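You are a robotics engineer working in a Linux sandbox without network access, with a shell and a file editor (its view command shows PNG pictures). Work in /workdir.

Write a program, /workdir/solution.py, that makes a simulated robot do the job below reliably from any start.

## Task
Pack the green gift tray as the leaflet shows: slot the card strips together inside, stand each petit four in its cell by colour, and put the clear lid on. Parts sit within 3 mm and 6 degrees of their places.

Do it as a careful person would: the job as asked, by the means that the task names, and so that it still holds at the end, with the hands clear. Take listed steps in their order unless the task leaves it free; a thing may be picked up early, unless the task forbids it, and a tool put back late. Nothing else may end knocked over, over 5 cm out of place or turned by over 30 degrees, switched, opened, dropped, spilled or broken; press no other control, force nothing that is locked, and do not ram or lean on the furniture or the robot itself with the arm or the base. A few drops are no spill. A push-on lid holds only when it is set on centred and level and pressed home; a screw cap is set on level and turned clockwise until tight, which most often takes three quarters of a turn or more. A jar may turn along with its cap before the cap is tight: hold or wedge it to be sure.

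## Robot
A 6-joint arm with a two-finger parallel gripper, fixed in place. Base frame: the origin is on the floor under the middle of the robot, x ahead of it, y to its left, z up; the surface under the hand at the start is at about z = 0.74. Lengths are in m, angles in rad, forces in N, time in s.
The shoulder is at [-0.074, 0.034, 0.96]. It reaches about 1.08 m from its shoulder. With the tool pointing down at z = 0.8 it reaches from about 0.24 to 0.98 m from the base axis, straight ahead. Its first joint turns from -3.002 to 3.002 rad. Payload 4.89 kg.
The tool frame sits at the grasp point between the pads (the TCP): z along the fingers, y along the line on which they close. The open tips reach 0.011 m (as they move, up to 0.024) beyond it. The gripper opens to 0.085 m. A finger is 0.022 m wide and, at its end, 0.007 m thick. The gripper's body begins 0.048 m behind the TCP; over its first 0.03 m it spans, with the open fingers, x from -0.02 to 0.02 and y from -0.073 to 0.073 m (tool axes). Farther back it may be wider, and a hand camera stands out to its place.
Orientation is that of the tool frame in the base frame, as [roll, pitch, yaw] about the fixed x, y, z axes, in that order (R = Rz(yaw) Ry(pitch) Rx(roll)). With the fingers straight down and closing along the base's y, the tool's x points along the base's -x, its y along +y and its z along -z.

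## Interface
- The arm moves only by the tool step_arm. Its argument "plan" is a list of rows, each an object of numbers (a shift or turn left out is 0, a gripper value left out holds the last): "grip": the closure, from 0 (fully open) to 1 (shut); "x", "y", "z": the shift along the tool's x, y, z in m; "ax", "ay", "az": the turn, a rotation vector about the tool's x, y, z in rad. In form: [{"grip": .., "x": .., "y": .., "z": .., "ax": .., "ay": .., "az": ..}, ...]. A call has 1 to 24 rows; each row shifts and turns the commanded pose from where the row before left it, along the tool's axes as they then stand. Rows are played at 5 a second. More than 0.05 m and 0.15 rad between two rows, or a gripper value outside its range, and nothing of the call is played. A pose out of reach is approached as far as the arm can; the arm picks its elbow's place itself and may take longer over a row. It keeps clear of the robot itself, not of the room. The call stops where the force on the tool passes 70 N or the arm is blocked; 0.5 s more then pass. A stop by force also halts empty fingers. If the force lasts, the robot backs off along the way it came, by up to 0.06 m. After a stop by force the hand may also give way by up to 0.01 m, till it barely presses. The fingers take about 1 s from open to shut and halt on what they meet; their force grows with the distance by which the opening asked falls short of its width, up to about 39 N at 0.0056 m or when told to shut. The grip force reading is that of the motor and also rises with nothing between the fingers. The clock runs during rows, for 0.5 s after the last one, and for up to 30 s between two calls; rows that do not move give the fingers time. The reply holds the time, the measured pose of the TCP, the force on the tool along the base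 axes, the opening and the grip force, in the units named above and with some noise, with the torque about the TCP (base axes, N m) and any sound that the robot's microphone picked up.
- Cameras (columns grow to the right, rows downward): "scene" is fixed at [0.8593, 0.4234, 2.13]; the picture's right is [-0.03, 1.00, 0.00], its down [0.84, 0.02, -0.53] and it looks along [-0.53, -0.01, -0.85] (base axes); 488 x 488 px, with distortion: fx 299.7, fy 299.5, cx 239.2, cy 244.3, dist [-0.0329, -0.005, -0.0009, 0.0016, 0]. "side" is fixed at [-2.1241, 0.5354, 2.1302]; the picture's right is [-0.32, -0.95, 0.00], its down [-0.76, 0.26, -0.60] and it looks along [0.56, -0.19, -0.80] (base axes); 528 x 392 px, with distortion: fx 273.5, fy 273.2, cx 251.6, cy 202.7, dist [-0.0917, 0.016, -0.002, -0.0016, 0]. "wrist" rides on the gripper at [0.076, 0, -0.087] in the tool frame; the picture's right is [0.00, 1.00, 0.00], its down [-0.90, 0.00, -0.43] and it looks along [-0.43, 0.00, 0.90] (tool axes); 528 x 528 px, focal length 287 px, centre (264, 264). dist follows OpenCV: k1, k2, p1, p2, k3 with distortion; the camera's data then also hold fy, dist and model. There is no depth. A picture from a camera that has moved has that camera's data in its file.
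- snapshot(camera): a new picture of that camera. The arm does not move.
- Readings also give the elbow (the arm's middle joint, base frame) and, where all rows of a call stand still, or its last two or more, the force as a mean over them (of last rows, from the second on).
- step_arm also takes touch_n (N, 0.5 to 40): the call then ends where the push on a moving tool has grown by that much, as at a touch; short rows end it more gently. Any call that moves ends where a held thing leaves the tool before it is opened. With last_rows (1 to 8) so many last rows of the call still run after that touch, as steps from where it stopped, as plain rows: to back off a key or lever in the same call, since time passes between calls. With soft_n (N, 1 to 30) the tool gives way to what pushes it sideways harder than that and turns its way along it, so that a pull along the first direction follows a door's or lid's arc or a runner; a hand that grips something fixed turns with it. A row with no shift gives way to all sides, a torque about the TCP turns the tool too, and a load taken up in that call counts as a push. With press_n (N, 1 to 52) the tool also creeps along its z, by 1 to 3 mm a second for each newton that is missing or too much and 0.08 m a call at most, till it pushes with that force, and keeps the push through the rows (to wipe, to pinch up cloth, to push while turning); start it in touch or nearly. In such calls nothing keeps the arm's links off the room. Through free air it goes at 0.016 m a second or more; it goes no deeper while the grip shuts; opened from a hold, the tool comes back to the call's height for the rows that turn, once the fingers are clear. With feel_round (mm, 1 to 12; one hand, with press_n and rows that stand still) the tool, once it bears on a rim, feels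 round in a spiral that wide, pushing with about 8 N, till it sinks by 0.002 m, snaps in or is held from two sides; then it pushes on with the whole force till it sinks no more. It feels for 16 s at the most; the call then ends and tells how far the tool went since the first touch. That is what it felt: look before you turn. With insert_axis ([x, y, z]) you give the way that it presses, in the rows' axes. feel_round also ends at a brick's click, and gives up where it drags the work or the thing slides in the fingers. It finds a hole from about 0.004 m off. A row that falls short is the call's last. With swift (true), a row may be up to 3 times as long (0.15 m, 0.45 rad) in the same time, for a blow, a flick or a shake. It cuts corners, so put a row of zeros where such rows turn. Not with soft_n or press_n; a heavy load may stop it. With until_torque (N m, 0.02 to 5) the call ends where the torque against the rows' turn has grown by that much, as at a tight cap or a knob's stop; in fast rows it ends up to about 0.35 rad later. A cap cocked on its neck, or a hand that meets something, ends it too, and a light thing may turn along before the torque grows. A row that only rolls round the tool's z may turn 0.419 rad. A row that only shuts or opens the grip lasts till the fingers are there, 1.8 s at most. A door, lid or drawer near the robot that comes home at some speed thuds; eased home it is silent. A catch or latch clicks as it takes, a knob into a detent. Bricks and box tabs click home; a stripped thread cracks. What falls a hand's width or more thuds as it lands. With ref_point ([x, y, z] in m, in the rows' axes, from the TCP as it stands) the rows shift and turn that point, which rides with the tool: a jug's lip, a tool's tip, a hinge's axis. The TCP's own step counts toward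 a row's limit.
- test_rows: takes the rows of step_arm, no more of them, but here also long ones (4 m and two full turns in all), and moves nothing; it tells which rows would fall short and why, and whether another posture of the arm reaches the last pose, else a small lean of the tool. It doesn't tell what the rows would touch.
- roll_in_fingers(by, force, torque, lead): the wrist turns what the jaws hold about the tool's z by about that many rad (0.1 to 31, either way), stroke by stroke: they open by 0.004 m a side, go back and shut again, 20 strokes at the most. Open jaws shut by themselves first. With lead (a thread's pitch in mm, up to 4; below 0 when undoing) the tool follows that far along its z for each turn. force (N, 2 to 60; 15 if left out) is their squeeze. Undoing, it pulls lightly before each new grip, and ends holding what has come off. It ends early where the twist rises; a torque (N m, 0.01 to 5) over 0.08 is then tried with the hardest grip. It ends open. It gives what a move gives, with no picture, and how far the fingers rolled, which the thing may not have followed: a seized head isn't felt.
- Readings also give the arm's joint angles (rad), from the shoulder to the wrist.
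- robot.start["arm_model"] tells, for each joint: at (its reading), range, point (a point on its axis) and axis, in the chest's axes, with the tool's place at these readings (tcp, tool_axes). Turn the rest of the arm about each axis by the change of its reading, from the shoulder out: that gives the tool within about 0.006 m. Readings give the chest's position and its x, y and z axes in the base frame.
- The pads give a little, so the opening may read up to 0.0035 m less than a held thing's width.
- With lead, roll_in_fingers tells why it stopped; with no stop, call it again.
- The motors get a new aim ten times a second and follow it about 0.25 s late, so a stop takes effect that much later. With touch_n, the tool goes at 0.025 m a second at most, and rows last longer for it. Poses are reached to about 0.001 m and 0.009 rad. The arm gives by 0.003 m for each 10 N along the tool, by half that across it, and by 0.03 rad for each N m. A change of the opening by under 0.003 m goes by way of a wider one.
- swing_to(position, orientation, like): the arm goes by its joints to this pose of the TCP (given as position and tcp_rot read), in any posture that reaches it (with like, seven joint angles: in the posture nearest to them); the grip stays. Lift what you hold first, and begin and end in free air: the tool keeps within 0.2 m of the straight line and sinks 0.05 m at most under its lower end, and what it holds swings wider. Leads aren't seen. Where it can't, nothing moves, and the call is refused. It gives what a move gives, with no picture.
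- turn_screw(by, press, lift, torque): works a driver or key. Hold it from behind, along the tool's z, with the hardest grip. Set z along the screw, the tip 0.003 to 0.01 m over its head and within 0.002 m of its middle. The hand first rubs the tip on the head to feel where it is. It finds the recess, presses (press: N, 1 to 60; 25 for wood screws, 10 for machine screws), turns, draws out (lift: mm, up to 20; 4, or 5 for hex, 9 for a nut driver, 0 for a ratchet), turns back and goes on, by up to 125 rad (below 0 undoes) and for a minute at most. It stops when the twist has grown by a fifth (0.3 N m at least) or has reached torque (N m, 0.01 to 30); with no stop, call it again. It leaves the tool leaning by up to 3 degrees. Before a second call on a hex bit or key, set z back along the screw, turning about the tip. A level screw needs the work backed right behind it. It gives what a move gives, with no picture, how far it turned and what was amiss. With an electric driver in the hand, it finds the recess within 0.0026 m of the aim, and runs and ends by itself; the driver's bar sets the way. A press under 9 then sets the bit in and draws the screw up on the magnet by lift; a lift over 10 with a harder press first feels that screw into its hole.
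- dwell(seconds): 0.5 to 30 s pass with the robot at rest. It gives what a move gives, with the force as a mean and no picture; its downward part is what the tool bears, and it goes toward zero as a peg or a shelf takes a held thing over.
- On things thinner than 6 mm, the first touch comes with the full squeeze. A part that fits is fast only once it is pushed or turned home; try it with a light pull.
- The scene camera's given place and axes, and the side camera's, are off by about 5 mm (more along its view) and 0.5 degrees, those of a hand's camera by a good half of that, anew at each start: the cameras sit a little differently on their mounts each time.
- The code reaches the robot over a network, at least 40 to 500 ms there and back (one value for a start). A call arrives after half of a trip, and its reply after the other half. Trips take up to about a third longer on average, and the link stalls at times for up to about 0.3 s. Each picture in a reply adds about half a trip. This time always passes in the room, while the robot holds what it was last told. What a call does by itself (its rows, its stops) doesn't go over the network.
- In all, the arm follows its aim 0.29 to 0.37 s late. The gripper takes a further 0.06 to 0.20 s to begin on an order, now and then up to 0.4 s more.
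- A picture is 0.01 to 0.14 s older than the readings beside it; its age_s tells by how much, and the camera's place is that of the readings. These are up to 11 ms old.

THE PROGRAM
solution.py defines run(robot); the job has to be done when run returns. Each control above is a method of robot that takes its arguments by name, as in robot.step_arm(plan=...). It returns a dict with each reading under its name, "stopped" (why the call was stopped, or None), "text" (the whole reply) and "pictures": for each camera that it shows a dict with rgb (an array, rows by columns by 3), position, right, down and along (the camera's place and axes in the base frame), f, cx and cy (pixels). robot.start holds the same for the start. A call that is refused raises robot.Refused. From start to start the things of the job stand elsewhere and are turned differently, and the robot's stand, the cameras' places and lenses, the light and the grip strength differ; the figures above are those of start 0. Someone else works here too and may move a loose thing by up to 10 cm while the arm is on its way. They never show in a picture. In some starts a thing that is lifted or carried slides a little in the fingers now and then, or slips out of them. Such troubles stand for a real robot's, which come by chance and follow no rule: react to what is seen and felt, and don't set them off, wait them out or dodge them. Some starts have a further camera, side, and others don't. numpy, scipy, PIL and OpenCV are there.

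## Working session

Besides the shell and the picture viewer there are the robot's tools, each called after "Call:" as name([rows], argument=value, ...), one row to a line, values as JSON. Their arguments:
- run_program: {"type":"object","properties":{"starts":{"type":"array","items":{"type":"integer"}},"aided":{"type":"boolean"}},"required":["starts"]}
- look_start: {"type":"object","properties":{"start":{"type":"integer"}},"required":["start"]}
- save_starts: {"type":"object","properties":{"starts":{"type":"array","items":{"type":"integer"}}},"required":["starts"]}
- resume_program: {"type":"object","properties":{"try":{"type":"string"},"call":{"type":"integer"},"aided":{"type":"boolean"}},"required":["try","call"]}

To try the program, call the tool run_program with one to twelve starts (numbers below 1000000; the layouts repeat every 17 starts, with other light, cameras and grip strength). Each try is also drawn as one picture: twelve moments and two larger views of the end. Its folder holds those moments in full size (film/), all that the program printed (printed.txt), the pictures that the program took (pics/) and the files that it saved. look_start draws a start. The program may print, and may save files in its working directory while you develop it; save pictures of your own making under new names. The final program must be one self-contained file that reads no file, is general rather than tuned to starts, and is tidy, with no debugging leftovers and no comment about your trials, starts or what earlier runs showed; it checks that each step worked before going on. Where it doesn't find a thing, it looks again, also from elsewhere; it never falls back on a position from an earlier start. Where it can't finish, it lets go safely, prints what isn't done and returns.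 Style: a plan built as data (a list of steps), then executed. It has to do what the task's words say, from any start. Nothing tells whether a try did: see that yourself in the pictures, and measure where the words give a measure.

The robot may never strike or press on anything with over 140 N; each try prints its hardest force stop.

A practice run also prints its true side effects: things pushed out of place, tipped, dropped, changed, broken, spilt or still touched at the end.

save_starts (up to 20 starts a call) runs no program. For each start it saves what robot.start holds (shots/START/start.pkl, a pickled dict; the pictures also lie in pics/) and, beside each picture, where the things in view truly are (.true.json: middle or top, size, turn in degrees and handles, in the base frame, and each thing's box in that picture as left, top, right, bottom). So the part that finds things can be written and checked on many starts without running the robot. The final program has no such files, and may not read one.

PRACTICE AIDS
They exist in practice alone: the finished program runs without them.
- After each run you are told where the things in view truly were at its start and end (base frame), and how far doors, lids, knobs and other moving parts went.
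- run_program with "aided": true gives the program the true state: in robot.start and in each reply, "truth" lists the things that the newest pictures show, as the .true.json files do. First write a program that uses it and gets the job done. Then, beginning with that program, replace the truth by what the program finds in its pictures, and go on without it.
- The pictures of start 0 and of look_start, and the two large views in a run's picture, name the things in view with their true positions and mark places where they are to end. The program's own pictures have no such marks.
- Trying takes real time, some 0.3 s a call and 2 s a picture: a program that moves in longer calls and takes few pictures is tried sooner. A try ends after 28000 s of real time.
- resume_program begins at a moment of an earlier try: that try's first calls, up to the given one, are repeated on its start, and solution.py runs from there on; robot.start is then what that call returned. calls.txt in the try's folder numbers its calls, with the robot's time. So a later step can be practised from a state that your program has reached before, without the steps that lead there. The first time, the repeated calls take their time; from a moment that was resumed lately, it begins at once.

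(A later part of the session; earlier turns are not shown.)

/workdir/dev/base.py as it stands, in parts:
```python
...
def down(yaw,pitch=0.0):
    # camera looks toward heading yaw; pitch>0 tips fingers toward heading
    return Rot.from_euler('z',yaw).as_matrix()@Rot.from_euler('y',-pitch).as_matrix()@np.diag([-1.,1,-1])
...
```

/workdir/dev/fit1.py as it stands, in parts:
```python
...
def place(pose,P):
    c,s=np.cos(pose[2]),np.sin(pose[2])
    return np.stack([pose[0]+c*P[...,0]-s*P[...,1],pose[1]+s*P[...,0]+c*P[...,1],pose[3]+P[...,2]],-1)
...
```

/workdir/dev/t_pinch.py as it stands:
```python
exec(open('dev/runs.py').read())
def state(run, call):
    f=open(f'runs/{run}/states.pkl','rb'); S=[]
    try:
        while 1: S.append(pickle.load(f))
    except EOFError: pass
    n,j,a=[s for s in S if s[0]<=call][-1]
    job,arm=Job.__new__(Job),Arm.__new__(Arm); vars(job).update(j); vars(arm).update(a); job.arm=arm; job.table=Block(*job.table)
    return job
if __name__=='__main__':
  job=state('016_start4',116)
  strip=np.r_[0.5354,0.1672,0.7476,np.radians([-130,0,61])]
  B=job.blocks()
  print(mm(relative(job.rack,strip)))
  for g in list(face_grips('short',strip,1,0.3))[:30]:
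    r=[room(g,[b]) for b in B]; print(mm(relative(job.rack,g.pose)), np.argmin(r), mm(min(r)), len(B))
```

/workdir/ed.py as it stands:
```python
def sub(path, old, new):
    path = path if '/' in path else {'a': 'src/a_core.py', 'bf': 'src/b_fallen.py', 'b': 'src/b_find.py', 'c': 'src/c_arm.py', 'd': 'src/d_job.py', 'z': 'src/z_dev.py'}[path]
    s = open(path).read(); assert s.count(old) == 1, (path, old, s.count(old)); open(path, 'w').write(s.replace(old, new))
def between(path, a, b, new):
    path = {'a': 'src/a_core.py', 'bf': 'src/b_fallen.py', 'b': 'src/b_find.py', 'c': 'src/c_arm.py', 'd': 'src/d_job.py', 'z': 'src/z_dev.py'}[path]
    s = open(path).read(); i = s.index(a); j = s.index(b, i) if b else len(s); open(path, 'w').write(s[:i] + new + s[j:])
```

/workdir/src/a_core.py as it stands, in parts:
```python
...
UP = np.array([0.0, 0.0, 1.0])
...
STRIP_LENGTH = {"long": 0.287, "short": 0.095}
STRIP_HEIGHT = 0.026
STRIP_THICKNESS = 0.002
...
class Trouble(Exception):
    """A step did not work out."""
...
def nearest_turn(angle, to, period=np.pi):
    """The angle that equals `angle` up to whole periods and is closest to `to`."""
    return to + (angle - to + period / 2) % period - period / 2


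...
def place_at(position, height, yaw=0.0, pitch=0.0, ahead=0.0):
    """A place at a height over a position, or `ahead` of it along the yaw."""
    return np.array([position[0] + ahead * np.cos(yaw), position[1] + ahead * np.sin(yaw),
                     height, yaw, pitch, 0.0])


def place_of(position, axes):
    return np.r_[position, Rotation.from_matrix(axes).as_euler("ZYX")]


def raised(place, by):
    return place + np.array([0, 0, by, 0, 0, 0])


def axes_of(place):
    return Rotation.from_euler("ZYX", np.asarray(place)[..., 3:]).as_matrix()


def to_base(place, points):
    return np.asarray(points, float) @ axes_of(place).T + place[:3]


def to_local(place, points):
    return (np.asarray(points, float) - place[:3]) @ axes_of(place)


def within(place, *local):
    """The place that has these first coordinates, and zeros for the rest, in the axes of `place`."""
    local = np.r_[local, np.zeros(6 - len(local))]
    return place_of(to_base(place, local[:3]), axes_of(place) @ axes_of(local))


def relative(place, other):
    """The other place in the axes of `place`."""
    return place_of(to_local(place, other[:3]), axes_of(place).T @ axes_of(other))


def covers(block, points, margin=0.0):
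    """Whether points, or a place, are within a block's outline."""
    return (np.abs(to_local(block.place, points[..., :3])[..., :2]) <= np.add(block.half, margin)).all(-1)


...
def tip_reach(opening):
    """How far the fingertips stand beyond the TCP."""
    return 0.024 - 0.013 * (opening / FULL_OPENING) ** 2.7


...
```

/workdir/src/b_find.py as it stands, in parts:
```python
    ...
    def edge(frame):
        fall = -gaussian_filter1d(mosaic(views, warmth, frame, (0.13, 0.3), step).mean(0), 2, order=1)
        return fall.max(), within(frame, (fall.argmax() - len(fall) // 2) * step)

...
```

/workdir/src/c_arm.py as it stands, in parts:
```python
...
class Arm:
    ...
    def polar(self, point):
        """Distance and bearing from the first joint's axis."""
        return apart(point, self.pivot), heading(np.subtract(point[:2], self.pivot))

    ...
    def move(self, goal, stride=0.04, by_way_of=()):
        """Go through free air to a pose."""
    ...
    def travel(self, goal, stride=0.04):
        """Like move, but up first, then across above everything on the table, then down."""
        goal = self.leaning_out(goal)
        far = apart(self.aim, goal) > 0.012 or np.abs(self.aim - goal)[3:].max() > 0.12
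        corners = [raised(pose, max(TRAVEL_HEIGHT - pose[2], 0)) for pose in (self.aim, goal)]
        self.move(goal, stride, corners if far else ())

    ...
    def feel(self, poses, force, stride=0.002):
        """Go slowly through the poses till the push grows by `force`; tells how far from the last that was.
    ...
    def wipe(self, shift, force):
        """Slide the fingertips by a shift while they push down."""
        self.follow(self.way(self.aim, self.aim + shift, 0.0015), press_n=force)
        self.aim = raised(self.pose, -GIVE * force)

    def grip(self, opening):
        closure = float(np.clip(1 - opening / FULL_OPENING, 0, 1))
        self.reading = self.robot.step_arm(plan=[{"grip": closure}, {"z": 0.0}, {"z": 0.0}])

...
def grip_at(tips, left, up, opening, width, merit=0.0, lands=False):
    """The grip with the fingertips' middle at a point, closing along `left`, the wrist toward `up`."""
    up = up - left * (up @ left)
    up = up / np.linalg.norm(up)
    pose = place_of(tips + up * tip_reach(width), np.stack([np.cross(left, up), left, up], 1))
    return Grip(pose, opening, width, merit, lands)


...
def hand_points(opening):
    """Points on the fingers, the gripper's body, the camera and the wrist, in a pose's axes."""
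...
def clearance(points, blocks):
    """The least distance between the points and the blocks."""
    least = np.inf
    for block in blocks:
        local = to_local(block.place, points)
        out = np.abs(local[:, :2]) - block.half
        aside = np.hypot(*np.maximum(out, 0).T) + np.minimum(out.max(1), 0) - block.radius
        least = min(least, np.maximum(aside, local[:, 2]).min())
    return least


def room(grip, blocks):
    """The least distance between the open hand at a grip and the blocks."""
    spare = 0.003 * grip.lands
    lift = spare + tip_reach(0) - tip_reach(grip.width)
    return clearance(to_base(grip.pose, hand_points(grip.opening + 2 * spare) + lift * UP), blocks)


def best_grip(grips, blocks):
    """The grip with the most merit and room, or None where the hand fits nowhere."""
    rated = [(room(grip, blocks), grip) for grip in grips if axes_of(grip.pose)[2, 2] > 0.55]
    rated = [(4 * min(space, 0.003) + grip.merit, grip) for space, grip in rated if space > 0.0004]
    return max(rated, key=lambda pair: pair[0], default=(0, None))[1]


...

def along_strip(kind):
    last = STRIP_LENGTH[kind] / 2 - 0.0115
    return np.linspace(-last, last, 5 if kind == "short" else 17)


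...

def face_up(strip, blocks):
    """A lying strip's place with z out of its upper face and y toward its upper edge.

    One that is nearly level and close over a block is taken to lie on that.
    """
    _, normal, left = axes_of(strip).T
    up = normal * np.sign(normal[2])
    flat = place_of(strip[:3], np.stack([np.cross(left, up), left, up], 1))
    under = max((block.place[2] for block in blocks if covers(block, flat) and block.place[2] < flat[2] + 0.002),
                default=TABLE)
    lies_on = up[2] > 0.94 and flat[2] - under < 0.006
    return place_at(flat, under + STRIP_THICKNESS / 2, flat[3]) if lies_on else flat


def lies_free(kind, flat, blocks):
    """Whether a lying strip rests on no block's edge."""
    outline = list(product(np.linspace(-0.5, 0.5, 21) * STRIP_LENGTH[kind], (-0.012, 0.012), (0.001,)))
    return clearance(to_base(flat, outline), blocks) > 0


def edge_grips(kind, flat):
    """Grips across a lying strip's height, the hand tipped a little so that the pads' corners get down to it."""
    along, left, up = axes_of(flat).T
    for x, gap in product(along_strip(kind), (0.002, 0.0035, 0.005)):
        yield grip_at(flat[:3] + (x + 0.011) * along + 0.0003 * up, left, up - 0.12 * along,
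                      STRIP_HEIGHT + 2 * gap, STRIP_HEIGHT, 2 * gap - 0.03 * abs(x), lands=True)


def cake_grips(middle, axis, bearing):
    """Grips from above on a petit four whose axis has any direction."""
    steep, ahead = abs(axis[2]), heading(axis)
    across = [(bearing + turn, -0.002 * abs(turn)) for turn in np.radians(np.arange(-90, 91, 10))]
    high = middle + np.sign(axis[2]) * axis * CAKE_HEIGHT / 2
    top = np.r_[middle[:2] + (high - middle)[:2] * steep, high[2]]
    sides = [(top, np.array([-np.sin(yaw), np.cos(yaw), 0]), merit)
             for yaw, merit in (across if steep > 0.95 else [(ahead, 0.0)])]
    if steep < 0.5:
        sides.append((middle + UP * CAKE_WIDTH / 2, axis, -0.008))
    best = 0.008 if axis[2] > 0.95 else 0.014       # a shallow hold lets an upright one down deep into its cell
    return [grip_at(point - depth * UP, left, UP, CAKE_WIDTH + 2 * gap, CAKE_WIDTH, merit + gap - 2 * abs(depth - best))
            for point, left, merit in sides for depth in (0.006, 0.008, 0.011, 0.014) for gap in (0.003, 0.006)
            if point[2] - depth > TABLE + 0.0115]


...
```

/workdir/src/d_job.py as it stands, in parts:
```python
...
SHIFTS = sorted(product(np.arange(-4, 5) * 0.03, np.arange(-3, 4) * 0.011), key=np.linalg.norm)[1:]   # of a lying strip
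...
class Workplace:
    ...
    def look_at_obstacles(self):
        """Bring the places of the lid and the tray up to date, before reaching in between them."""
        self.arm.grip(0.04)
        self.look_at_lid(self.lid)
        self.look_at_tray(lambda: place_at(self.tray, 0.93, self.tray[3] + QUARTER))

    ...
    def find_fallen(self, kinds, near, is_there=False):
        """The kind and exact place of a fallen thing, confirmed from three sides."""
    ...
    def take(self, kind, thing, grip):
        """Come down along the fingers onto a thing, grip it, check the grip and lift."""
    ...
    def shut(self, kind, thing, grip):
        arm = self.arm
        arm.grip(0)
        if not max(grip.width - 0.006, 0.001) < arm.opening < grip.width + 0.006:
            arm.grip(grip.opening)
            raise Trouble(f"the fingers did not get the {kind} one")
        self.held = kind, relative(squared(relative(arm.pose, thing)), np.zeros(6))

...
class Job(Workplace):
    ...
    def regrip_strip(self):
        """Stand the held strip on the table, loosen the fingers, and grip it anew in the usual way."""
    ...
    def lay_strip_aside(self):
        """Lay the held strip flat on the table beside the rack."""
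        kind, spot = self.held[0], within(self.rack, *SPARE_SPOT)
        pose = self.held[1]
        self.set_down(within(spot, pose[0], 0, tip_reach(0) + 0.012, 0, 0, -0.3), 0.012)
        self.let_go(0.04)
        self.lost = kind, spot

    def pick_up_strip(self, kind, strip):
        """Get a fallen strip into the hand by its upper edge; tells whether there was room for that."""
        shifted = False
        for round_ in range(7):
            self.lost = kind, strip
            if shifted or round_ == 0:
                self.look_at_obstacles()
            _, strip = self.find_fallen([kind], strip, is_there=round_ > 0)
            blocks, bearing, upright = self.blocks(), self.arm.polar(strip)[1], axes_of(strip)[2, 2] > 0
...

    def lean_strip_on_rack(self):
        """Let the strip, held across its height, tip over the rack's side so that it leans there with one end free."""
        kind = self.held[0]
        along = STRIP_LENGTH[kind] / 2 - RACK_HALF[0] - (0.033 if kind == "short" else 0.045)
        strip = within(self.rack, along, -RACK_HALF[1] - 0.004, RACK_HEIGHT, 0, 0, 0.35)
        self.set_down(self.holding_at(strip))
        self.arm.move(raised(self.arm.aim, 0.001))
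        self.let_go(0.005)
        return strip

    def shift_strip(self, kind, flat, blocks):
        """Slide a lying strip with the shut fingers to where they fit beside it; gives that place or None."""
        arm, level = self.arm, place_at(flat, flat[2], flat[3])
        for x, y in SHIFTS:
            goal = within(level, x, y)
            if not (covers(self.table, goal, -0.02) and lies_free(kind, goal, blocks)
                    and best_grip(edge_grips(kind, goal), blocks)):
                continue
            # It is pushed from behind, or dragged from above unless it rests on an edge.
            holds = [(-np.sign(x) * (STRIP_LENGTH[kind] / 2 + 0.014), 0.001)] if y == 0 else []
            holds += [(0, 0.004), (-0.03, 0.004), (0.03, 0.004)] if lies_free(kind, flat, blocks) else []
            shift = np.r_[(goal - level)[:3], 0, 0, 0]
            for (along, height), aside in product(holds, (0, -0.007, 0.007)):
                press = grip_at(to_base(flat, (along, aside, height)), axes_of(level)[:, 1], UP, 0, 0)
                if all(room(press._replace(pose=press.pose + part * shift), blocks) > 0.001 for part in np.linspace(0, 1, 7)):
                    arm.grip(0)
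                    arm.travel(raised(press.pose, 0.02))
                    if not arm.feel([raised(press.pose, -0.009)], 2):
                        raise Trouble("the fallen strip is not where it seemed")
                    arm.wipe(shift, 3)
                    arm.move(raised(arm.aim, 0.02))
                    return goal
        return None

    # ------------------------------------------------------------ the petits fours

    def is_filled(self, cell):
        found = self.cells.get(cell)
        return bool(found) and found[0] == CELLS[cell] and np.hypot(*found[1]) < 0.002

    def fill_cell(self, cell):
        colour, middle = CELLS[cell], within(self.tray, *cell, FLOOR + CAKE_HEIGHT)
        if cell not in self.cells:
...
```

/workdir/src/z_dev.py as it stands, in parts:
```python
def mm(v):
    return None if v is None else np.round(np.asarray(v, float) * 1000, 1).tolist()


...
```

View /workdir/v/a.png

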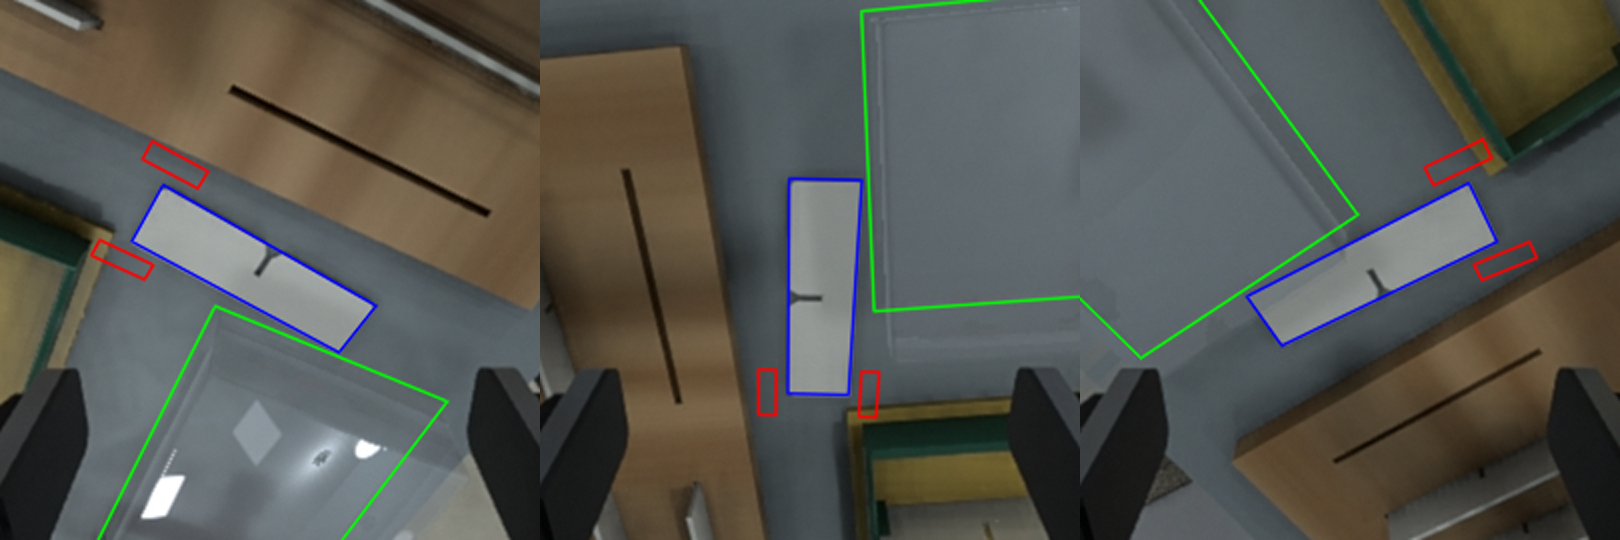

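```bash
cd /workdir && python3 - <<'E'
from ed import *
between('c','def room(','def best_grip(','''def room(grip, blocks):
    """The least distance between the blocks and the hand at a grip, from open to nearly shut on the thing."""
    openings = grip.opening + 0.006 * grip.lands, (grip.opening + grip.width) / 2, grip.width
    points = np.concatenate([hand_points(round(opening, 3)) for opening in openings])
    points = to_base(grip.pose, points + (tip_reach(0) - tip_reach(grip.width)) * UP)
    if grip.lands:
        points -= 0.002 * UP
        blocks = [block for block in blocks if block.place[2] > points[:, 2].min() + 0.003]
    return clearance(points, blocks)


''')
sub('c','''    least = np.inf
    for block in blocks:
        local = to_local(block.place, points)
''','''    least, low = np.inf, points[:, 2].min()
    for block in blocks:
        if block.place[2] < low - 0.005:
            continue
        local = to_local(block.place, points)
''')
between('c','def along_strip(','def face_up(','''def along_strip(kind, limit=1.0):
    last = min(STRIP_LENGTH[kind] / 2 - 0.0115, limit)
    return np.linspace(-last, last, 5 if kind == "short" else 15)


def face_grips(kind, strip, bearing):
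    """Pinches of a fallen strip's faces from its higher edge, the hand less slanted than the strip."""
    along, _, up = (axes_of(strip) * np.sign(axes_of(strip)[2, 2])).T
    for way, slack in product((along, -along), (0.2, 0.4, 0.6)):
        frame = place_of(np.zeros(3), np.stack([way, np.cross(up, way), up], 1))
        frame[5] -= np.clip(frame[5], -slack, slack)
        _, left, wrist = axes_of(frame).T
        for x, depth in product(along_strip(kind), (0.007, 0.01, 0.013)):
            slant = depth * (up @ left)
            tips = strip[:3] + x * along + (STRIP_HEIGHT / 2 - depth) * up + slant / 2 * left
            merit = depth - 0.02 * abs(x) - 0.01 * slack + 0.001 * np.cos(frame[3] - bearing)
            yield grip_at(tips, left, wrist, 0.013 + abs(slant), STRIP_THICKNESS, merit)


''')
between('c','def edge_grips(','def cake_grips(','''def edge_grips(kind, flat):
    """Grips across a lying strip's height, the hand tipped a little so that the pads' corners get down to it."""
    along, left, up = axes_of(flat).T
    for x, way, gap in product(along_strip(kind, 0.08), (along, -along), (0.002, 0.0035, 0.005)):
        yield grip_at(flat[:3] + x * along + 0.011 * way + 0.0003 * up, left, up - 0.12 * way,
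                      STRIP_HEIGHT + 2 * gap, STRIP_HEIGHT, 2 * gap - 0.03 * abs(x), lands=True)


''')
sub('d','''        if not max(grip.width - 0.006, 0.001) < arm.opening < grip.width + 0.006:''','''        if not max(grip.width - 0.006, 0.001) < arm.opening < min(grip.width + 0.006, 2.2 * grip.width):''')
between('d','    def pick_up_strip(','    def lean_strip_on_rack(','''    def strip_grips(self, kind, strip, blocks):
        """The best pinch of a fallen strip's faces and the best grip across its height, each None without room."""
        flat = face_up(strip, blocks)
        return (best_grip(face_grips(kind, strip, self.arm.polar(strip)[1]), blocks),
                best_grip(edge_grips(kind, flat), blocks) if lies_free(kind, flat, blocks) else None)

    def pick_up_strip(self, kind, strip):
        """Get a fallen strip into the hand by its upper edge; tells whether there was room for that."""
        pinch = across = None
        for round_ in range(7):
            self.lost = kind, strip
            if not (pinch or across):
                self.look_at_obstacles()
            _, strip = self.find_fallen([kind], strip, is_there=round_ > 0)
            blocks, upright = self.blocks(), axes_of(strip)[2, 2] > 0
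            pinch, across = self.strip_grips(kind, strip, blocks)
            if pinch and (upright or not across):
                turn = nearest_turn(0, relative(strip, pinch.pose)[3])
                self.take(kind, within(strip, 0, 0, STRIP_HEIGHT / 2, turn), pinch)
                if upright:
                    self.regrip_strip()
                    return True
                self.lay_strip_aside()
                strip = self.lost[1]
            elif across:
                self.take(kind, face_up(strip, blocks), across)
                strip = self.lean_strip_on_rack()
            else:
                strip = self.shift_strip(kind, strip, blocks)
                if strip is None:
                    return False
        raise Trouble("the fallen strip does not stand up")

''')
between('d','    def shift_strip(','    # ------------------------------------------------------------ the petits','''    def shift_strip(self, kind, strip, blocks):
        """Slide a fallen strip with the shut fingers to where it can be gripped; gives that place or None."""
        arm, flat = self.arm, face_up(strip, blocks)
        for x, y in SHIFTS:
            shift = np.r_[axes_of(place_at(flat, 0, flat[3])) @ (x, y, 0), 0, 0, 0]
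            holds = [hold for hold in sliding_holds(kind, flat, x, y, blocks)
                     if all(room(hold._replace(pose=hold.pose + part * shift), blocks) > 0.001
                            for part in np.linspace(0, 1, 7))]
            if holds and covers(self.table, strip + shift, -0.02) and any(self.strip_grips(kind, strip + shift, blocks)):
                pose = holds[0].pose
                arm.grip(0)
                arm.travel(raised(pose, 0.03))
                if arm.feel([raised(pose, -0.008 * holds[0].merit)], 2):
                    arm.wipe(shift, 3)
                else:
                    arm.feel([arm.aim + shift], 3)
                arm.move(raised(arm.aim, 0.03))
                return strip + shift
        return None

''')
sub('c','''def cake_grips(''','''def sliding_holds(kind, flat, x, y, blocks):
    """Where the shut fingers can slide a fallen strip by (x, y) in its axes; merit 1 where they press down.

    They push it from behind, or drag it from above if it lies level and rests on no edge.
    """
    along, left, _ = axes_of(place_at(flat, 0, flat[3])).T
    lying = axes_of(flat)[2, 2] > 0.9
    for aside in (0, -0.007, 0.007, -0.012, 0.012):
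        if y == 0:
            behind = to_base(flat, (-np.sign(x) * (STRIP_LENGTH[kind] / 2 + 0.018), 0, 0)) + aside * left
            yield grip_at(behind + (0.001 if lying else -0.005) * UP, along, UP, 0, 0, lying)
        if lying and abs(aside) < 0.01 and lies_free(kind, flat, blocks):
            yield from (grip_at(to_base(flat, (spot, aside, 0.004)), left, UP, 0, 0, 1) for spot in (0, -0.03, 0.03))


def cake_grips(''')
E
cat > dev/t_d.py <<'E'
__name__='x'
exec(open('dev/t_pinch.py').read())
class FakeArm:
    def __init__(s,a): s.polar=a.polar; s.aim=np.zeros(6)
    def __getattr__(s,n):
        def f(*a):
            if n=='travel': print('   travel',mm(a[0]))
            if n=='wipe' or n=='feel': print('  ',n,mm(a[0]))
            return 0
        return f
def case(run,call,kind,p,tray=None):
    job=state(run,call); job.arm=FakeArm(job.arm); B=job.blocks()
    strip=np.r_[np.array(p[:3])/1e3,np.radians(p[3:])]; t=time.time()
    pinch,across=job.strip_grips(kind,strip,B)
    print(run,call,'in tray',mm(relative(job.tray,strip)[:3]),'pinch',pinch and (mm(relative(strip,pinch.pose)),mm(pinch.opening),mm(room(pinch,B))),'across',across and (mm(relative(strip,across.pose)[:3]),mm(room(across,B))),round(time.time()-t,1))
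    if not (pinch or across): t=time.time(); g=job.shift_strip(kind,strip,B); print('   goal',None if g is None else mm(relative(place_at(strip,strip[2],strip[3]),g)[:2]),round(time.time()-t,1))
case('035_start12',150,'short',[382.4,295.2,740.3,41,-2,-92])
case('035_start12',150,'short',[400.6, 309.9, 742.7,-136,3,90])
case('035_start14',128,'short',[559.5,438.7,752.6,35,-1,-20])
case('035_start16',440,'short',[618.9,373.7,753.3,44,-1,-25])
case('035_start11',222,'short',[540.1,166.0,747.5,57,0,-60])
case('035_start13',168,'long',[684.0,156.2,748.5,50,0,-57])
case('035_start13',60,'long',[637.6,368.9,769.4,13,-10,-95])
case('035_start13',60,'long',[686.9,148.7,743.3,-130,1,80])
case('034_start8',312,'short',[610.8,367.4,744.4,46,1,-75])
E
python3 dev/t_d.py
```

```text
035_start12 150 in tray [158.5, -112.9, 0.3] pinch None across ([28.6, -23.3, -0.8], 2.0) 0.3
035_start12 150 in tray [162.0, -89.8, 2.7] pinch None across None 0.2
   travel [452.6, 350.4, 796.0, -802.9, 0.0, 0.0]
   feel [[452.6, 350.4, 758.0, -802.9, 0.0, 0.0]]
   feel [[-21.6, -20.8, 0.0, 0.0, 0.0, 0.0]]
   goal [30.0, -0.0] 0.4
035_start14 128 in tray [151.2, -43.2, 12.6] pinch ([-36.0, -4.1, 29.7, 0.0, 0.0, 200.0], 14.4, 0.4) across None 0.4
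035_start16 440 in tray [152.7, -14.2, 13.3] pinch None across None 0.4
   goal None 0.8
035_start11 222 in tray [415.4, -193.8, 7.5] pinch ([-36.0, -11.9, 26.9, 0.0, 0.0, 600.0], 17.0, 2.7) across None 0.6
035_start13 168 in tray [399.5, -75.9, 8.5] pinch ([-132.0, -11.2, 24.4, 0.0, 0.0, 600.0], 18.6, 2.5) across None 2.0
035_start13 60 in tray [213.6, 37.2, 29.4] pinch ([75.4, -10.5, -21.9, 0.0, 0.0, 2541.6], 20.3, 3.0) across None 0.5
035_start13 60 in tray [407.1, -78.9, 3.3] pinch None across None 1.1
   travel [686.9, 148.7, 799.0, 872.7, 0.0, 0.0]
   feel [[686.9, 148.7, 761.0, 872.7, 0.0, 0.0]]
   feel [[16.9, -14.1, 0.0, 0.0, 0.0, 0.0]]
   goal [0.0, 22.0] 3.3
034_start8 312 in tray [159.2, 6.1, 4.4] pinch None across None 0.3
   goal None 3.6
```

```bash
cd /workdir && python3 - <<'E'
from ed import *
between('c','def lies_free(','def edge_grips(','''def strip_clearance(kind, flat, blocks):
    """The least distance between a fallen strip's upper face and the blocks; below 0 if it rests on an edge."""
    outline = list(product(np.linspace(-0.5, 0.5, 21) * STRIP_LENGTH[kind], (-0.012, 0.012), (0.001,)))
    return clearance(to_base(flat, outline), blocks)


''')
sub('c','and lies_free(kind, flat, blocks):','and strip_clearance(kind, flat, blocks) > 0:')
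sub('d','''        flat = face_up(strip, blocks)
        return (best_grip(face_grips(kind, strip, self.arm.polar(strip)[1]), blocks),
                best_grip(edge_grips(kind, flat), blocks) if lies_free(kind, flat, blocks) else None)
''','''        return (best_grip(face_grips(kind, strip, self.arm.polar(strip)[1]), blocks),
                best_grip(edge_grips(kind, face_up(strip, blocks)), blocks))
''')
sub('d','''        arm, flat = self.arm, face_up(strip, blocks)
''','''        arm, flat = self.arm, face_up(strip, blocks)
        least = min(strip_clearance(kind, flat, blocks), 0) - 0.001
''')
sub('d','''            if holds and covers(self.table, strip + shift, -0.02) and any(self.strip_grips(kind, strip + shift, blocks)):
''','''            if (holds and covers(self.table, flat + shift, -0.02) and strip_clearance(kind, flat + shift, blocks) > least
                    and any(self.strip_grips(kind, strip + shift, blocks))):
''')
E
cat >> dev/t_d.py <<'E'
job=state('035_start16',440); B=job.blocks(); strip=np.r_[.6189,.3737,.7533,np.radians([44,-1,-25])]; flat=face_up(strip,B)
print(mm(relative(job.tray,job.rack)),mm(relative(job.rack,strip)))
for x in (-.06,-.03,.03,.06):
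  shift = np.r_[axes_of(place_at(flat, 0, flat[3])) @ (x, 0, 0), 0, 0, 0]
  print(x,[mm(min(room(h._replace(pose=h.pose+p*shift),B) for p in np.linspace(0,1,7))) for h in sliding_holds('short',flat,x,0,B)],mm(strip_clearance('short',flat+shift,B)),max(mm(room(g,B)) for g in face_grips('short',strip+shift,0.5)))
E
python3 dev/t_d.py
```

```text
035_start12 150 in tray [158.5, -112.9, 0.3] pinch None across ([28.6, -23.3, -0.8], 2.0) 0.4
035_start12 150 in tray [162.0, -89.8, 2.7] pinch None across ([-10.9, 21.4, -0.0], 1.4) 0.3
035_start14 128 in tray [151.2, -43.2, 12.6] pinch ([-36.0, -4.1, 29.7, 0.0, 0.0, 200.0], 14.4, 0.4) across None 0.5
035_start16 440 in tray [152.7, -14.2, 13.3] pinch None across None 0.5
   goal None 1.0
035_start11 222 in tray [415.4, -193.8, 7.5] pinch ([-36.0, -11.9, 26.9, 0.0, 0.0, 600.0], 17.0, 2.7) across None 0.6
035_start13 168 in tray [399.5, -75.9, 8.5] pinch ([-132.0, -11.2, 24.4, 0.0, 0.0, 600.0], 18.6, 2.5) across None 1.9
035_start13 60 in tray [213.6, 37.2, 29.4] pinch ([75.4, -10.5, -21.9, 0.0, 0.0, 2541.6], 20.3, 3.0) across ([-31.1, -23.6, 0.0], 6.6) 0.8
035_start13 60 in tray [407.1, -78.9, 3.3] pinch None across None 1.0
   travel [686.9, 148.7, 799.0, 872.7, 0.0, 0.0]
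   feel [[686.9, 148.7, 761.0, 872.7, 0.0, 0.0]]
   feel [[16.9, -14.1, 0.0, 0.0, 0.0, 0.0]]
   goal [0.0, 22.0] 2.6
034_start8 312 in tray [159.2, 6.1, 4.4] pinch None across None 0.5
   travel [661.3, 409.7, 796.0, -767.9, 0.0, 0.0]
   feel [[661.3, 409.7, 758.0, -767.9, 0.0, 0.0]]
   feel [[-20.8, -21.6, 0.0, 0.0, 0.0, 0.0]]
   goal [-30.0, -0.0] 0.6
[287.6, -110.6, 0.0, 1873.4, 0.0, 0.0] [132.3, 100.0, 13.3, -307.5, -17.5, -436.3]
-0.06 [-3.4, -4.6, -1.4, -4.6, -1.4] 1.4 28.6
-0.03 [-1.5, -2.5, -1.4, -4.0, -1.4] 1.4 18.2
0.03 [-1.4, 1.5, -1.5, 0.4, -1.5] 0.6 -0.2
0.06 [-1.4, -3.7, -1.5, -6.8, -1.5] -4.8 1.8
```

```bash
cd /workdir && wc -l src/*.py && cat build.sh && cat src/c_arm.py
```

```text
  411 src/a_core.py
  122 src/b_fallen.py
  209 src/b_find.py
  279 src/c_arm.py
  750 src/d_job.py
   56 src/z_dev.py
 1827 total
#!/bin/bash
# dev build by default (extra files are appended); "final" strips the logging
cd /workdir
if [ "$1" = final ]; then cat src/[a-y]_*.py | grep -v '#DBG' | sed 's/  #FINAL//' > solution.py; else cat src/*.py "$@" | grep -v '#FINAL' > solution.py; fi
python3 -m py_compile solution.py && wc -l solution.py; rm -rf __pycache__


# ---------------------------------------------------------------- the arm

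class Arm:
    """Moves the tool by absolute poses, grips, and looks through the wrist camera."""

    def __init__(self, robot):
        self.robot, self.reading = robot, robot.start
        self.pivot = np.array(robot.start["arm_model"]["point"][0][:2])
        self.aim = self.pose
        self.offset = robot.start["pictures"]["wrist"]["position"] - to_base(self.aim, TOOL_AXES @ CAMERA_AT)
        self.mount = np.zeros(6)

    @property
    def pose(self):
        axes = Rotation.from_euler("xyz", self.reading["tcp_rot"]).as_matrix() @ TOOL_AXES
        pose = place_of(self.reading["position"], axes)
        pose[3] = nearest_turn(pose[3], self.polar(pose)[1], 2 * np.pi)
        return pose

    @property
    def opening(self):
        return self.reading["gripper_width"]

    def polar(self, point):
        """Distance and bearing from the first joint's axis."""
        return apart(point, self.pivot), heading(np.subtract(point[:2], self.pivot))

    def in_range(self, pose):
        """The pose with its yaw within the last joint's range."""
        bearing = self.polar(pose)[1]
        turn = np.clip(nearest_turn(pose[3] - bearing, 0, 2 * np.pi), -2.95, 2.95)
        return np.r_[pose[:3], bearing + turn, pose[4:]]

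    def leaning_out(self, pose, about=0.0):
        """The pose, its fingers tipped outward round a point so far beyond the TCP if the reach needs it."""
        bearing = self.polar(pose)[1]
        for lean in np.arange(0, 0.9, 0.02):
            turn = Rotation.from_rotvec(lean * np.array([np.sin(bearing), -np.cos(bearing), 0]))
            axes = turn.as_matrix() @ axes_of(pose)
            leaning = place_of(to_base(pose, -about * UP) + about * axes[:, 2], axes)
            wrist = to_base(place_at(leaning, max(leaning[2], TRAVEL_HEIGHT)), axes[:, 2] * WRIST_BACK)
            if apart((self.polar(wrist)[0], wrist[2]), SHOULDER) < WRIST_REACH:
                break
        return self.in_range(leaning)

    def way(self, start, end, stride):
        """Poses from one to another, swinging round the first joint's axis."""
        start, end = (np.r_[self.polar(pose), pose[2:]] for pose in (start, end))
        change = end - start
        length = np.linalg.norm(change[:3] * [1, max(start[0], end[0]), 1])
        count = int(np.ceil(max(length / stride, np.abs(change[3:]).sum() / min(10 * stride, 0.13), 1)))
        return [np.r_[self.pivot + p[0] * np.array([np.cos(p[1]), np.sin(p[1])]), p[2:]]
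                for p in np.linspace(start, end, count + 1)[1:]]

    def follow(self, poses, **options):
        """Play rows through the poses; tells whether a touch that was asked for ended them."""
        for first in range(0, len(poses), 24):
            rows = []
            for pose in poses[first:first + 24]:
                axes = axes_of(self.aim) @ TOOL_AXES
                turn = Rotation.from_matrix(axes.T @ axes_of(pose) @ TOOL_AXES).as_rotvec()
                change = np.r_[(pose[:3] - self.aim[:3]) @ axes, turn]
                rows.append(dict(zip(("x", "y", "z", "ax", "ay", "az"), change.tolist())))
                self.aim = pose
            self.reading = self.robot.step_arm(plan=rows, **options)
            stop = self.reading["stopped"]
            if stop and "as was asked" in stop:
                return True
            if stop or "out of reach" in self.reading["text"]:
                self.aim = self.pose
                raise Trouble(stop or "a pose is out of reach")
        return False

    def move(self, goal, stride=0.04, by_way_of=()):
        """Go through free air to a pose."""
        goal = self.leaning_out(goal)
        corners, poses = [self.aim, *by_way_of, goal], []
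        for start, end in zip(corners, corners[1:]):
            if np.abs(end - start).max() > 0.0002:
                poses += self.way(start, end, stride) + [end]
        self.follow(poses + [goal])
        if (np.abs(self.pose - goal) > np.repeat((0.007, 0.03), 3)).any():
            self.aim = self.pose
            self.follow(self.way(self.aim, goal, stride) + [goal])

    def travel(self, goal, stride=0.04):
        """Like move, but up first, then across above everything on the table, then down."""
        goal = self.leaning_out(goal)
        far = apart(self.aim, goal) > 0.012 or np.abs(self.aim - goal)[3:].max() > 0.12
        corners = [raised(pose, max(TRAVEL_HEIGHT - pose[2], 0)) for pose in (self.aim, goal)]
        self.move(goal, stride, corners if far else ())

    def rise(self, height, stride=0.02):
        if self.aim[2] < height:
            self.move(raised(self.aim, height - self.aim[2]), stride)

    def feel(self, poses, force, stride=0.002):
        """Go slowly through the poses till the push grows by `force`; tells how far from the last that was.

        Slow moves are the exact ones, so what is left over after one goes toward correcting the aim.
        """
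        poses = [self.in_range(pose) for pose in poses]
        for goal in poses:
            change, weights = goal - self.aim, np.repeat((1, 0.04), 3)
            if self.follow(self.way(self.aim, goal, stride), touch_n=force):
                self.aim = goal + change * ((self.pose - goal) * weights @ change) / (change * weights @ change)
                return max(np.linalg.norm((self.aim - poses[-1])[:3]), 0.0001)
        log('  feel', mm(self.pose - self.aim))  #DBG
        self.aim = self.aim + 0.35 * (self.pose - self.aim)
        return 0.0

    def wipe(self, shift, force):
        """Slide the fingertips by a shift while they push down."""
        self.follow(self.way(self.aim, self.aim + shift, 0.0015), press_n=force)
        self.aim = raised(self.pose, -GIVE * force)

    def grip(self, opening):
        closure = float(np.clip(1 - opening / FULL_OPENING, 0, 1))
        self.reading = self.robot.step_arm(plan=[{"grip": closure}, {"z": 0.0}, {"z": 0.0}])

    def look(self, table):
        picture = self.robot.snapshot(camera="wrist")["pictures"]["wrist"]
        return View(picture, self.opening, self.offset, self.mount, table)


# ---------------------------------------------------------------- choosing a grip

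# A grip that "lands" goes on till the fingertips touch what the thing lies on.
Grip = namedtuple("Grip", "pose opening width merit lands by_way_of", defaults=(0.0, False, ()))


def grip_at(tips, left, up, opening, width, merit=0.0, lands=False):
    """The grip with the fingertips' middle at a point, closing along `left`, the wrist toward `up`."""
    up = up - left * (up @ left)
    up = up / np.linalg.norm(up)
    pose = place_of(tips + up * tip_reach(width), np.stack([np.cross(left, up), left, up], 1))
    return Grip(pose, opening, width, merit, lands)


@lru_cache(maxsize=None)
def hand_points(opening):
    """Points on the fingers, the gripper's body, the camera and the wrist, in a pose's axes."""
    tip, half = -tip_reach(0), opening / 2
    levels = [(tip + z, 0.011, half, half + thick) for z, thick in
              ((0, 0.0075), (0.005, 0.008), (0.01, 0.009), (0.015, 0.012), (0.02, 0.016), (0.03, 0.022))]
    levels += [(0.015, 0.021, half, half + 0.03), (0.048, 0.021, 0, 0.073), (0.08, 0.045, 0, 0.073),
               (WRIST_BACK, 0.05, 0, 0.06)]
    points = [(x, side * y, z) for z, wide, inner, outer in levels for side in (-1, 1)
              for x in np.linspace(-wide, wide, 7) for y in np.linspace(inner, outer, 3)]
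    return np.array(points + [(x, y, 0.075) for x in (-0.1, -0.06) for y in (-0.025, 0.025)])


def clearance(points, blocks):
    """The least distance between the points and the blocks."""
    least, low = np.inf, points[:, 2].min()
    for block in blocks:
        if block.place[2] < low - 0.005:
            continue
        local = to_local(block.place, points)
        out = np.abs(local[:, :2]) - block.half
        aside = np.hypot(*np.maximum(out, 0).T) + np.minimum(out.max(1), 0) - block.radius
        least = min(least, np.maximum(aside, local[:, 2]).min())
    return least


def room(grip, blocks):
    """The least distance between the blocks and the hand at a grip, from open to nearly shut on the thing."""
    openings = grip.opening + 0.006 * grip.lands, (grip.opening + grip.width) / 2, grip.width
    points = np.concatenate([hand_points(round(opening, 3)) for opening in openings])
    points = to_base(grip.pose, points + (tip_reach(0) - tip_reach(grip.width)) * UP)
    if grip.lands:
        points -= 0.002 * UP
        blocks = [block for block in blocks if block.place[2] > points[:, 2].min() + 0.003]
    return clearance(points, blocks)


def best_grip(grips, blocks):
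    """The grip with the most merit and room, or None where the hand fits nowhere."""
    rated = [(room(grip, blocks), grip) for grip in grips if axes_of(grip.pose)[2, 2] > 0.55]
    rated = [(4 * min(space, 0.003) + grip.merit, grip) for space, grip in rated if space > 0.0004]
    return max(rated, key=lambda pair: pair[0], default=(0, None))[1]


def squared(inside):
    """A thing's place in a pose's axes, once the shutting fingers have centred it and turned it square."""
    axes = axes_of(inside)
    side = axes[:, np.argmax(np.abs(axes[1]))]
    angle = np.arccos(min(abs(side[1]), 1))
    turn = Rotation.from_rotvec(np.cross(side * np.sign(side[1]), [0, 1, 0]) / np.sinc(angle / np.pi))
    return place_of(inside[:3] * [1, abs(inside[1]) > 0.011, 1], turn.as_matrix() @ axes)


def along_strip(kind, limit=1.0):
    last = min(STRIP_LENGTH[kind] / 2 - 0.0115, limit)
    return np.linspace(-last, last, 5 if kind == "short" else 15)


def face_grips(kind, strip, bearing):
    """Pinches of a fallen strip's faces from its higher edge, the hand less slanted than the strip."""
    along, _, up = (axes_of(strip) * np.sign(axes_of(strip)[2, 2])).T
    for way, slack in product((along, -along), (0.2, 0.4, 0.6)):
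        frame = place_of(np.zeros(3), np.stack([way, np.cross(up, way), up], 1))
        frame[5] -= np.clip(frame[5], -slack, slack)
        _, left, wrist = axes_of(frame).T
        for x, depth in product(along_strip(kind), (0.007, 0.01, 0.013)):
            slant = depth * (up @ left)
            tips = strip[:3] + x * along + (STRIP_HEIGHT / 2 - depth) * up + slant / 2 * left
            merit = depth - 0.02 * abs(x) - 0.01 * slack + 0.001 * np.cos(frame[3] - bearing)
            yield grip_at(tips, left, wrist, 0.013 + abs(slant), STRIP_THICKNESS, merit)


def face_up(strip, blocks):
    """A lying strip's place with z out of its upper face and y toward its upper edge.

    One that is nearly level and close over a block is taken to lie on that.
    """
    _, normal, left = axes_of(strip).T
    up = normal * np.sign(normal[2])
    flat = place_of(strip[:3], np.stack([np.cross(left, up), left, up], 1))
    under = max((block.place[2] for block in blocks if covers(block, flat) and block.place[2] < flat[2] + 0.002),
                default=TABLE)
    lies_on = up[2] > 0.94 and flat[2] - under < 0.006
    return place_at(flat, under + STRIP_THICKNESS / 2, flat[3]) if lies_on else flat


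def strip_clearance(kind, flat, blocks):
    """The least distance between a fallen strip's upper face and the blocks; below 0 if it rests on an edge."""
    outline = list(product(np.linspace(-0.5, 0.5, 21) * STRIP_LENGTH[kind], (-0.012, 0.012), (0.001,)))
    return clearance(to_base(flat, outline), blocks)


def edge_grips(kind, flat):
    """Grips across a lying strip's height, the hand tipped a little so that the pads' corners get down to it."""
    along, left, up = axes_of(flat).T
    for x, way, gap in product(along_strip(kind, 0.08), (along, -along), (0.002, 0.0035, 0.005)):
        yield grip_at(flat[:3] + x * along + 0.011 * way + 0.0003 * up, left, up - 0.12 * way,
                      STRIP_HEIGHT + 2 * gap, STRIP_HEIGHT, 2 * gap - 0.03 * abs(x), lands=True)


def sliding_holds(kind, flat, x, y, blocks):
    """Where the shut fingers can slide a fallen strip by (x, y) in its axes; merit 1 where they press down.

    They push it from behind, or drag it from above if it lies level and rests on no edge.
    """
    along, left, _ = axes_of(place_at(flat, 0, flat[3])).T
    lying = axes_of(flat)[2, 2] > 0.9
    for aside in (0, -0.007, 0.007, -0.012, 0.012):
        if y == 0:
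            behind = to_base(flat, (-np.sign(x) * (STRIP_LENGTH[kind] / 2 + 0.018), 0, 0)) + aside * left
            yield grip_at(behind + (0.001 if lying else -0.005) * UP, along, UP, 0, 0, lying)
        if lying and abs(aside) < 0.01 and strip_clearance(kind, flat, blocks) > 0:
            yield from (grip_at(to_base(flat, (spot, aside, 0.004)), left, UP, 0, 0, 1) for spot in (0, -0.03, 0.03))


def cake_grips(middle, axis, bearing):
    """Grips from above on a petit four whose axis has any direction."""
    steep, ahead = abs(axis[2]), heading(axis)
    across = [(bearing + turn, -0.002 * abs(turn)) for turn in np.radians(np.arange(-90, 91, 10))]
    high = middle + np.sign(axis[2]) * axis * CAKE_HEIGHT / 2
    top = np.r_[middle[:2] + (high - middle)[:2] * steep, high[2]]
    sides = [(top, np.array([-np.sin(yaw), np.cos(yaw), 0]), merit)
             for yaw, merit in (across if steep > 0.95 else [(ahead, 0.0)])]
    if steep < 0.5:
        sides.append((middle + UP * CAKE_WIDTH / 2, axis, -0.008))
    best = 0.008 if axis[2] > 0.95 else 0.014       # a shallow hold lets an upright one down deep into its cell
    return [grip_at(point - depth * UP, left, UP, CAKE_WIDTH + 2 * gap, CAKE_WIDTH, merit + gap - 2 * abs(depth - best))
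            for point, left, merit in sides for depth in (0.006, 0.008, 0.011, 0.014) for gap in (0.003, 0.006)
            if point[2] - depth > TABLE + 0.0115]


def cell_grip(tray, middle):
    """A grip on a petit four in a cell: one finger first nudges it toward the wall, to get down beside it."""
    x, y, _ = to_local(tray, middle[:3])
    over, down = GRID_TOP + 0.001, FLOOR + (0.023 if axes_of(middle)[2, 2] > 0.95 else 0.0212)
    path = [(min(abs(y) + 0.0025, 0.0315), over), (0.0355, over), (0.0315, over), (0.0315, down)]
    poses = [within(tray, x, np.sign(y) * out, height + tip_reach(0.042)) for out, height in path]
    return Grip(poses[-1], 0.042, CAKE_WIDTH, by_way_of=poses[:-1])
```

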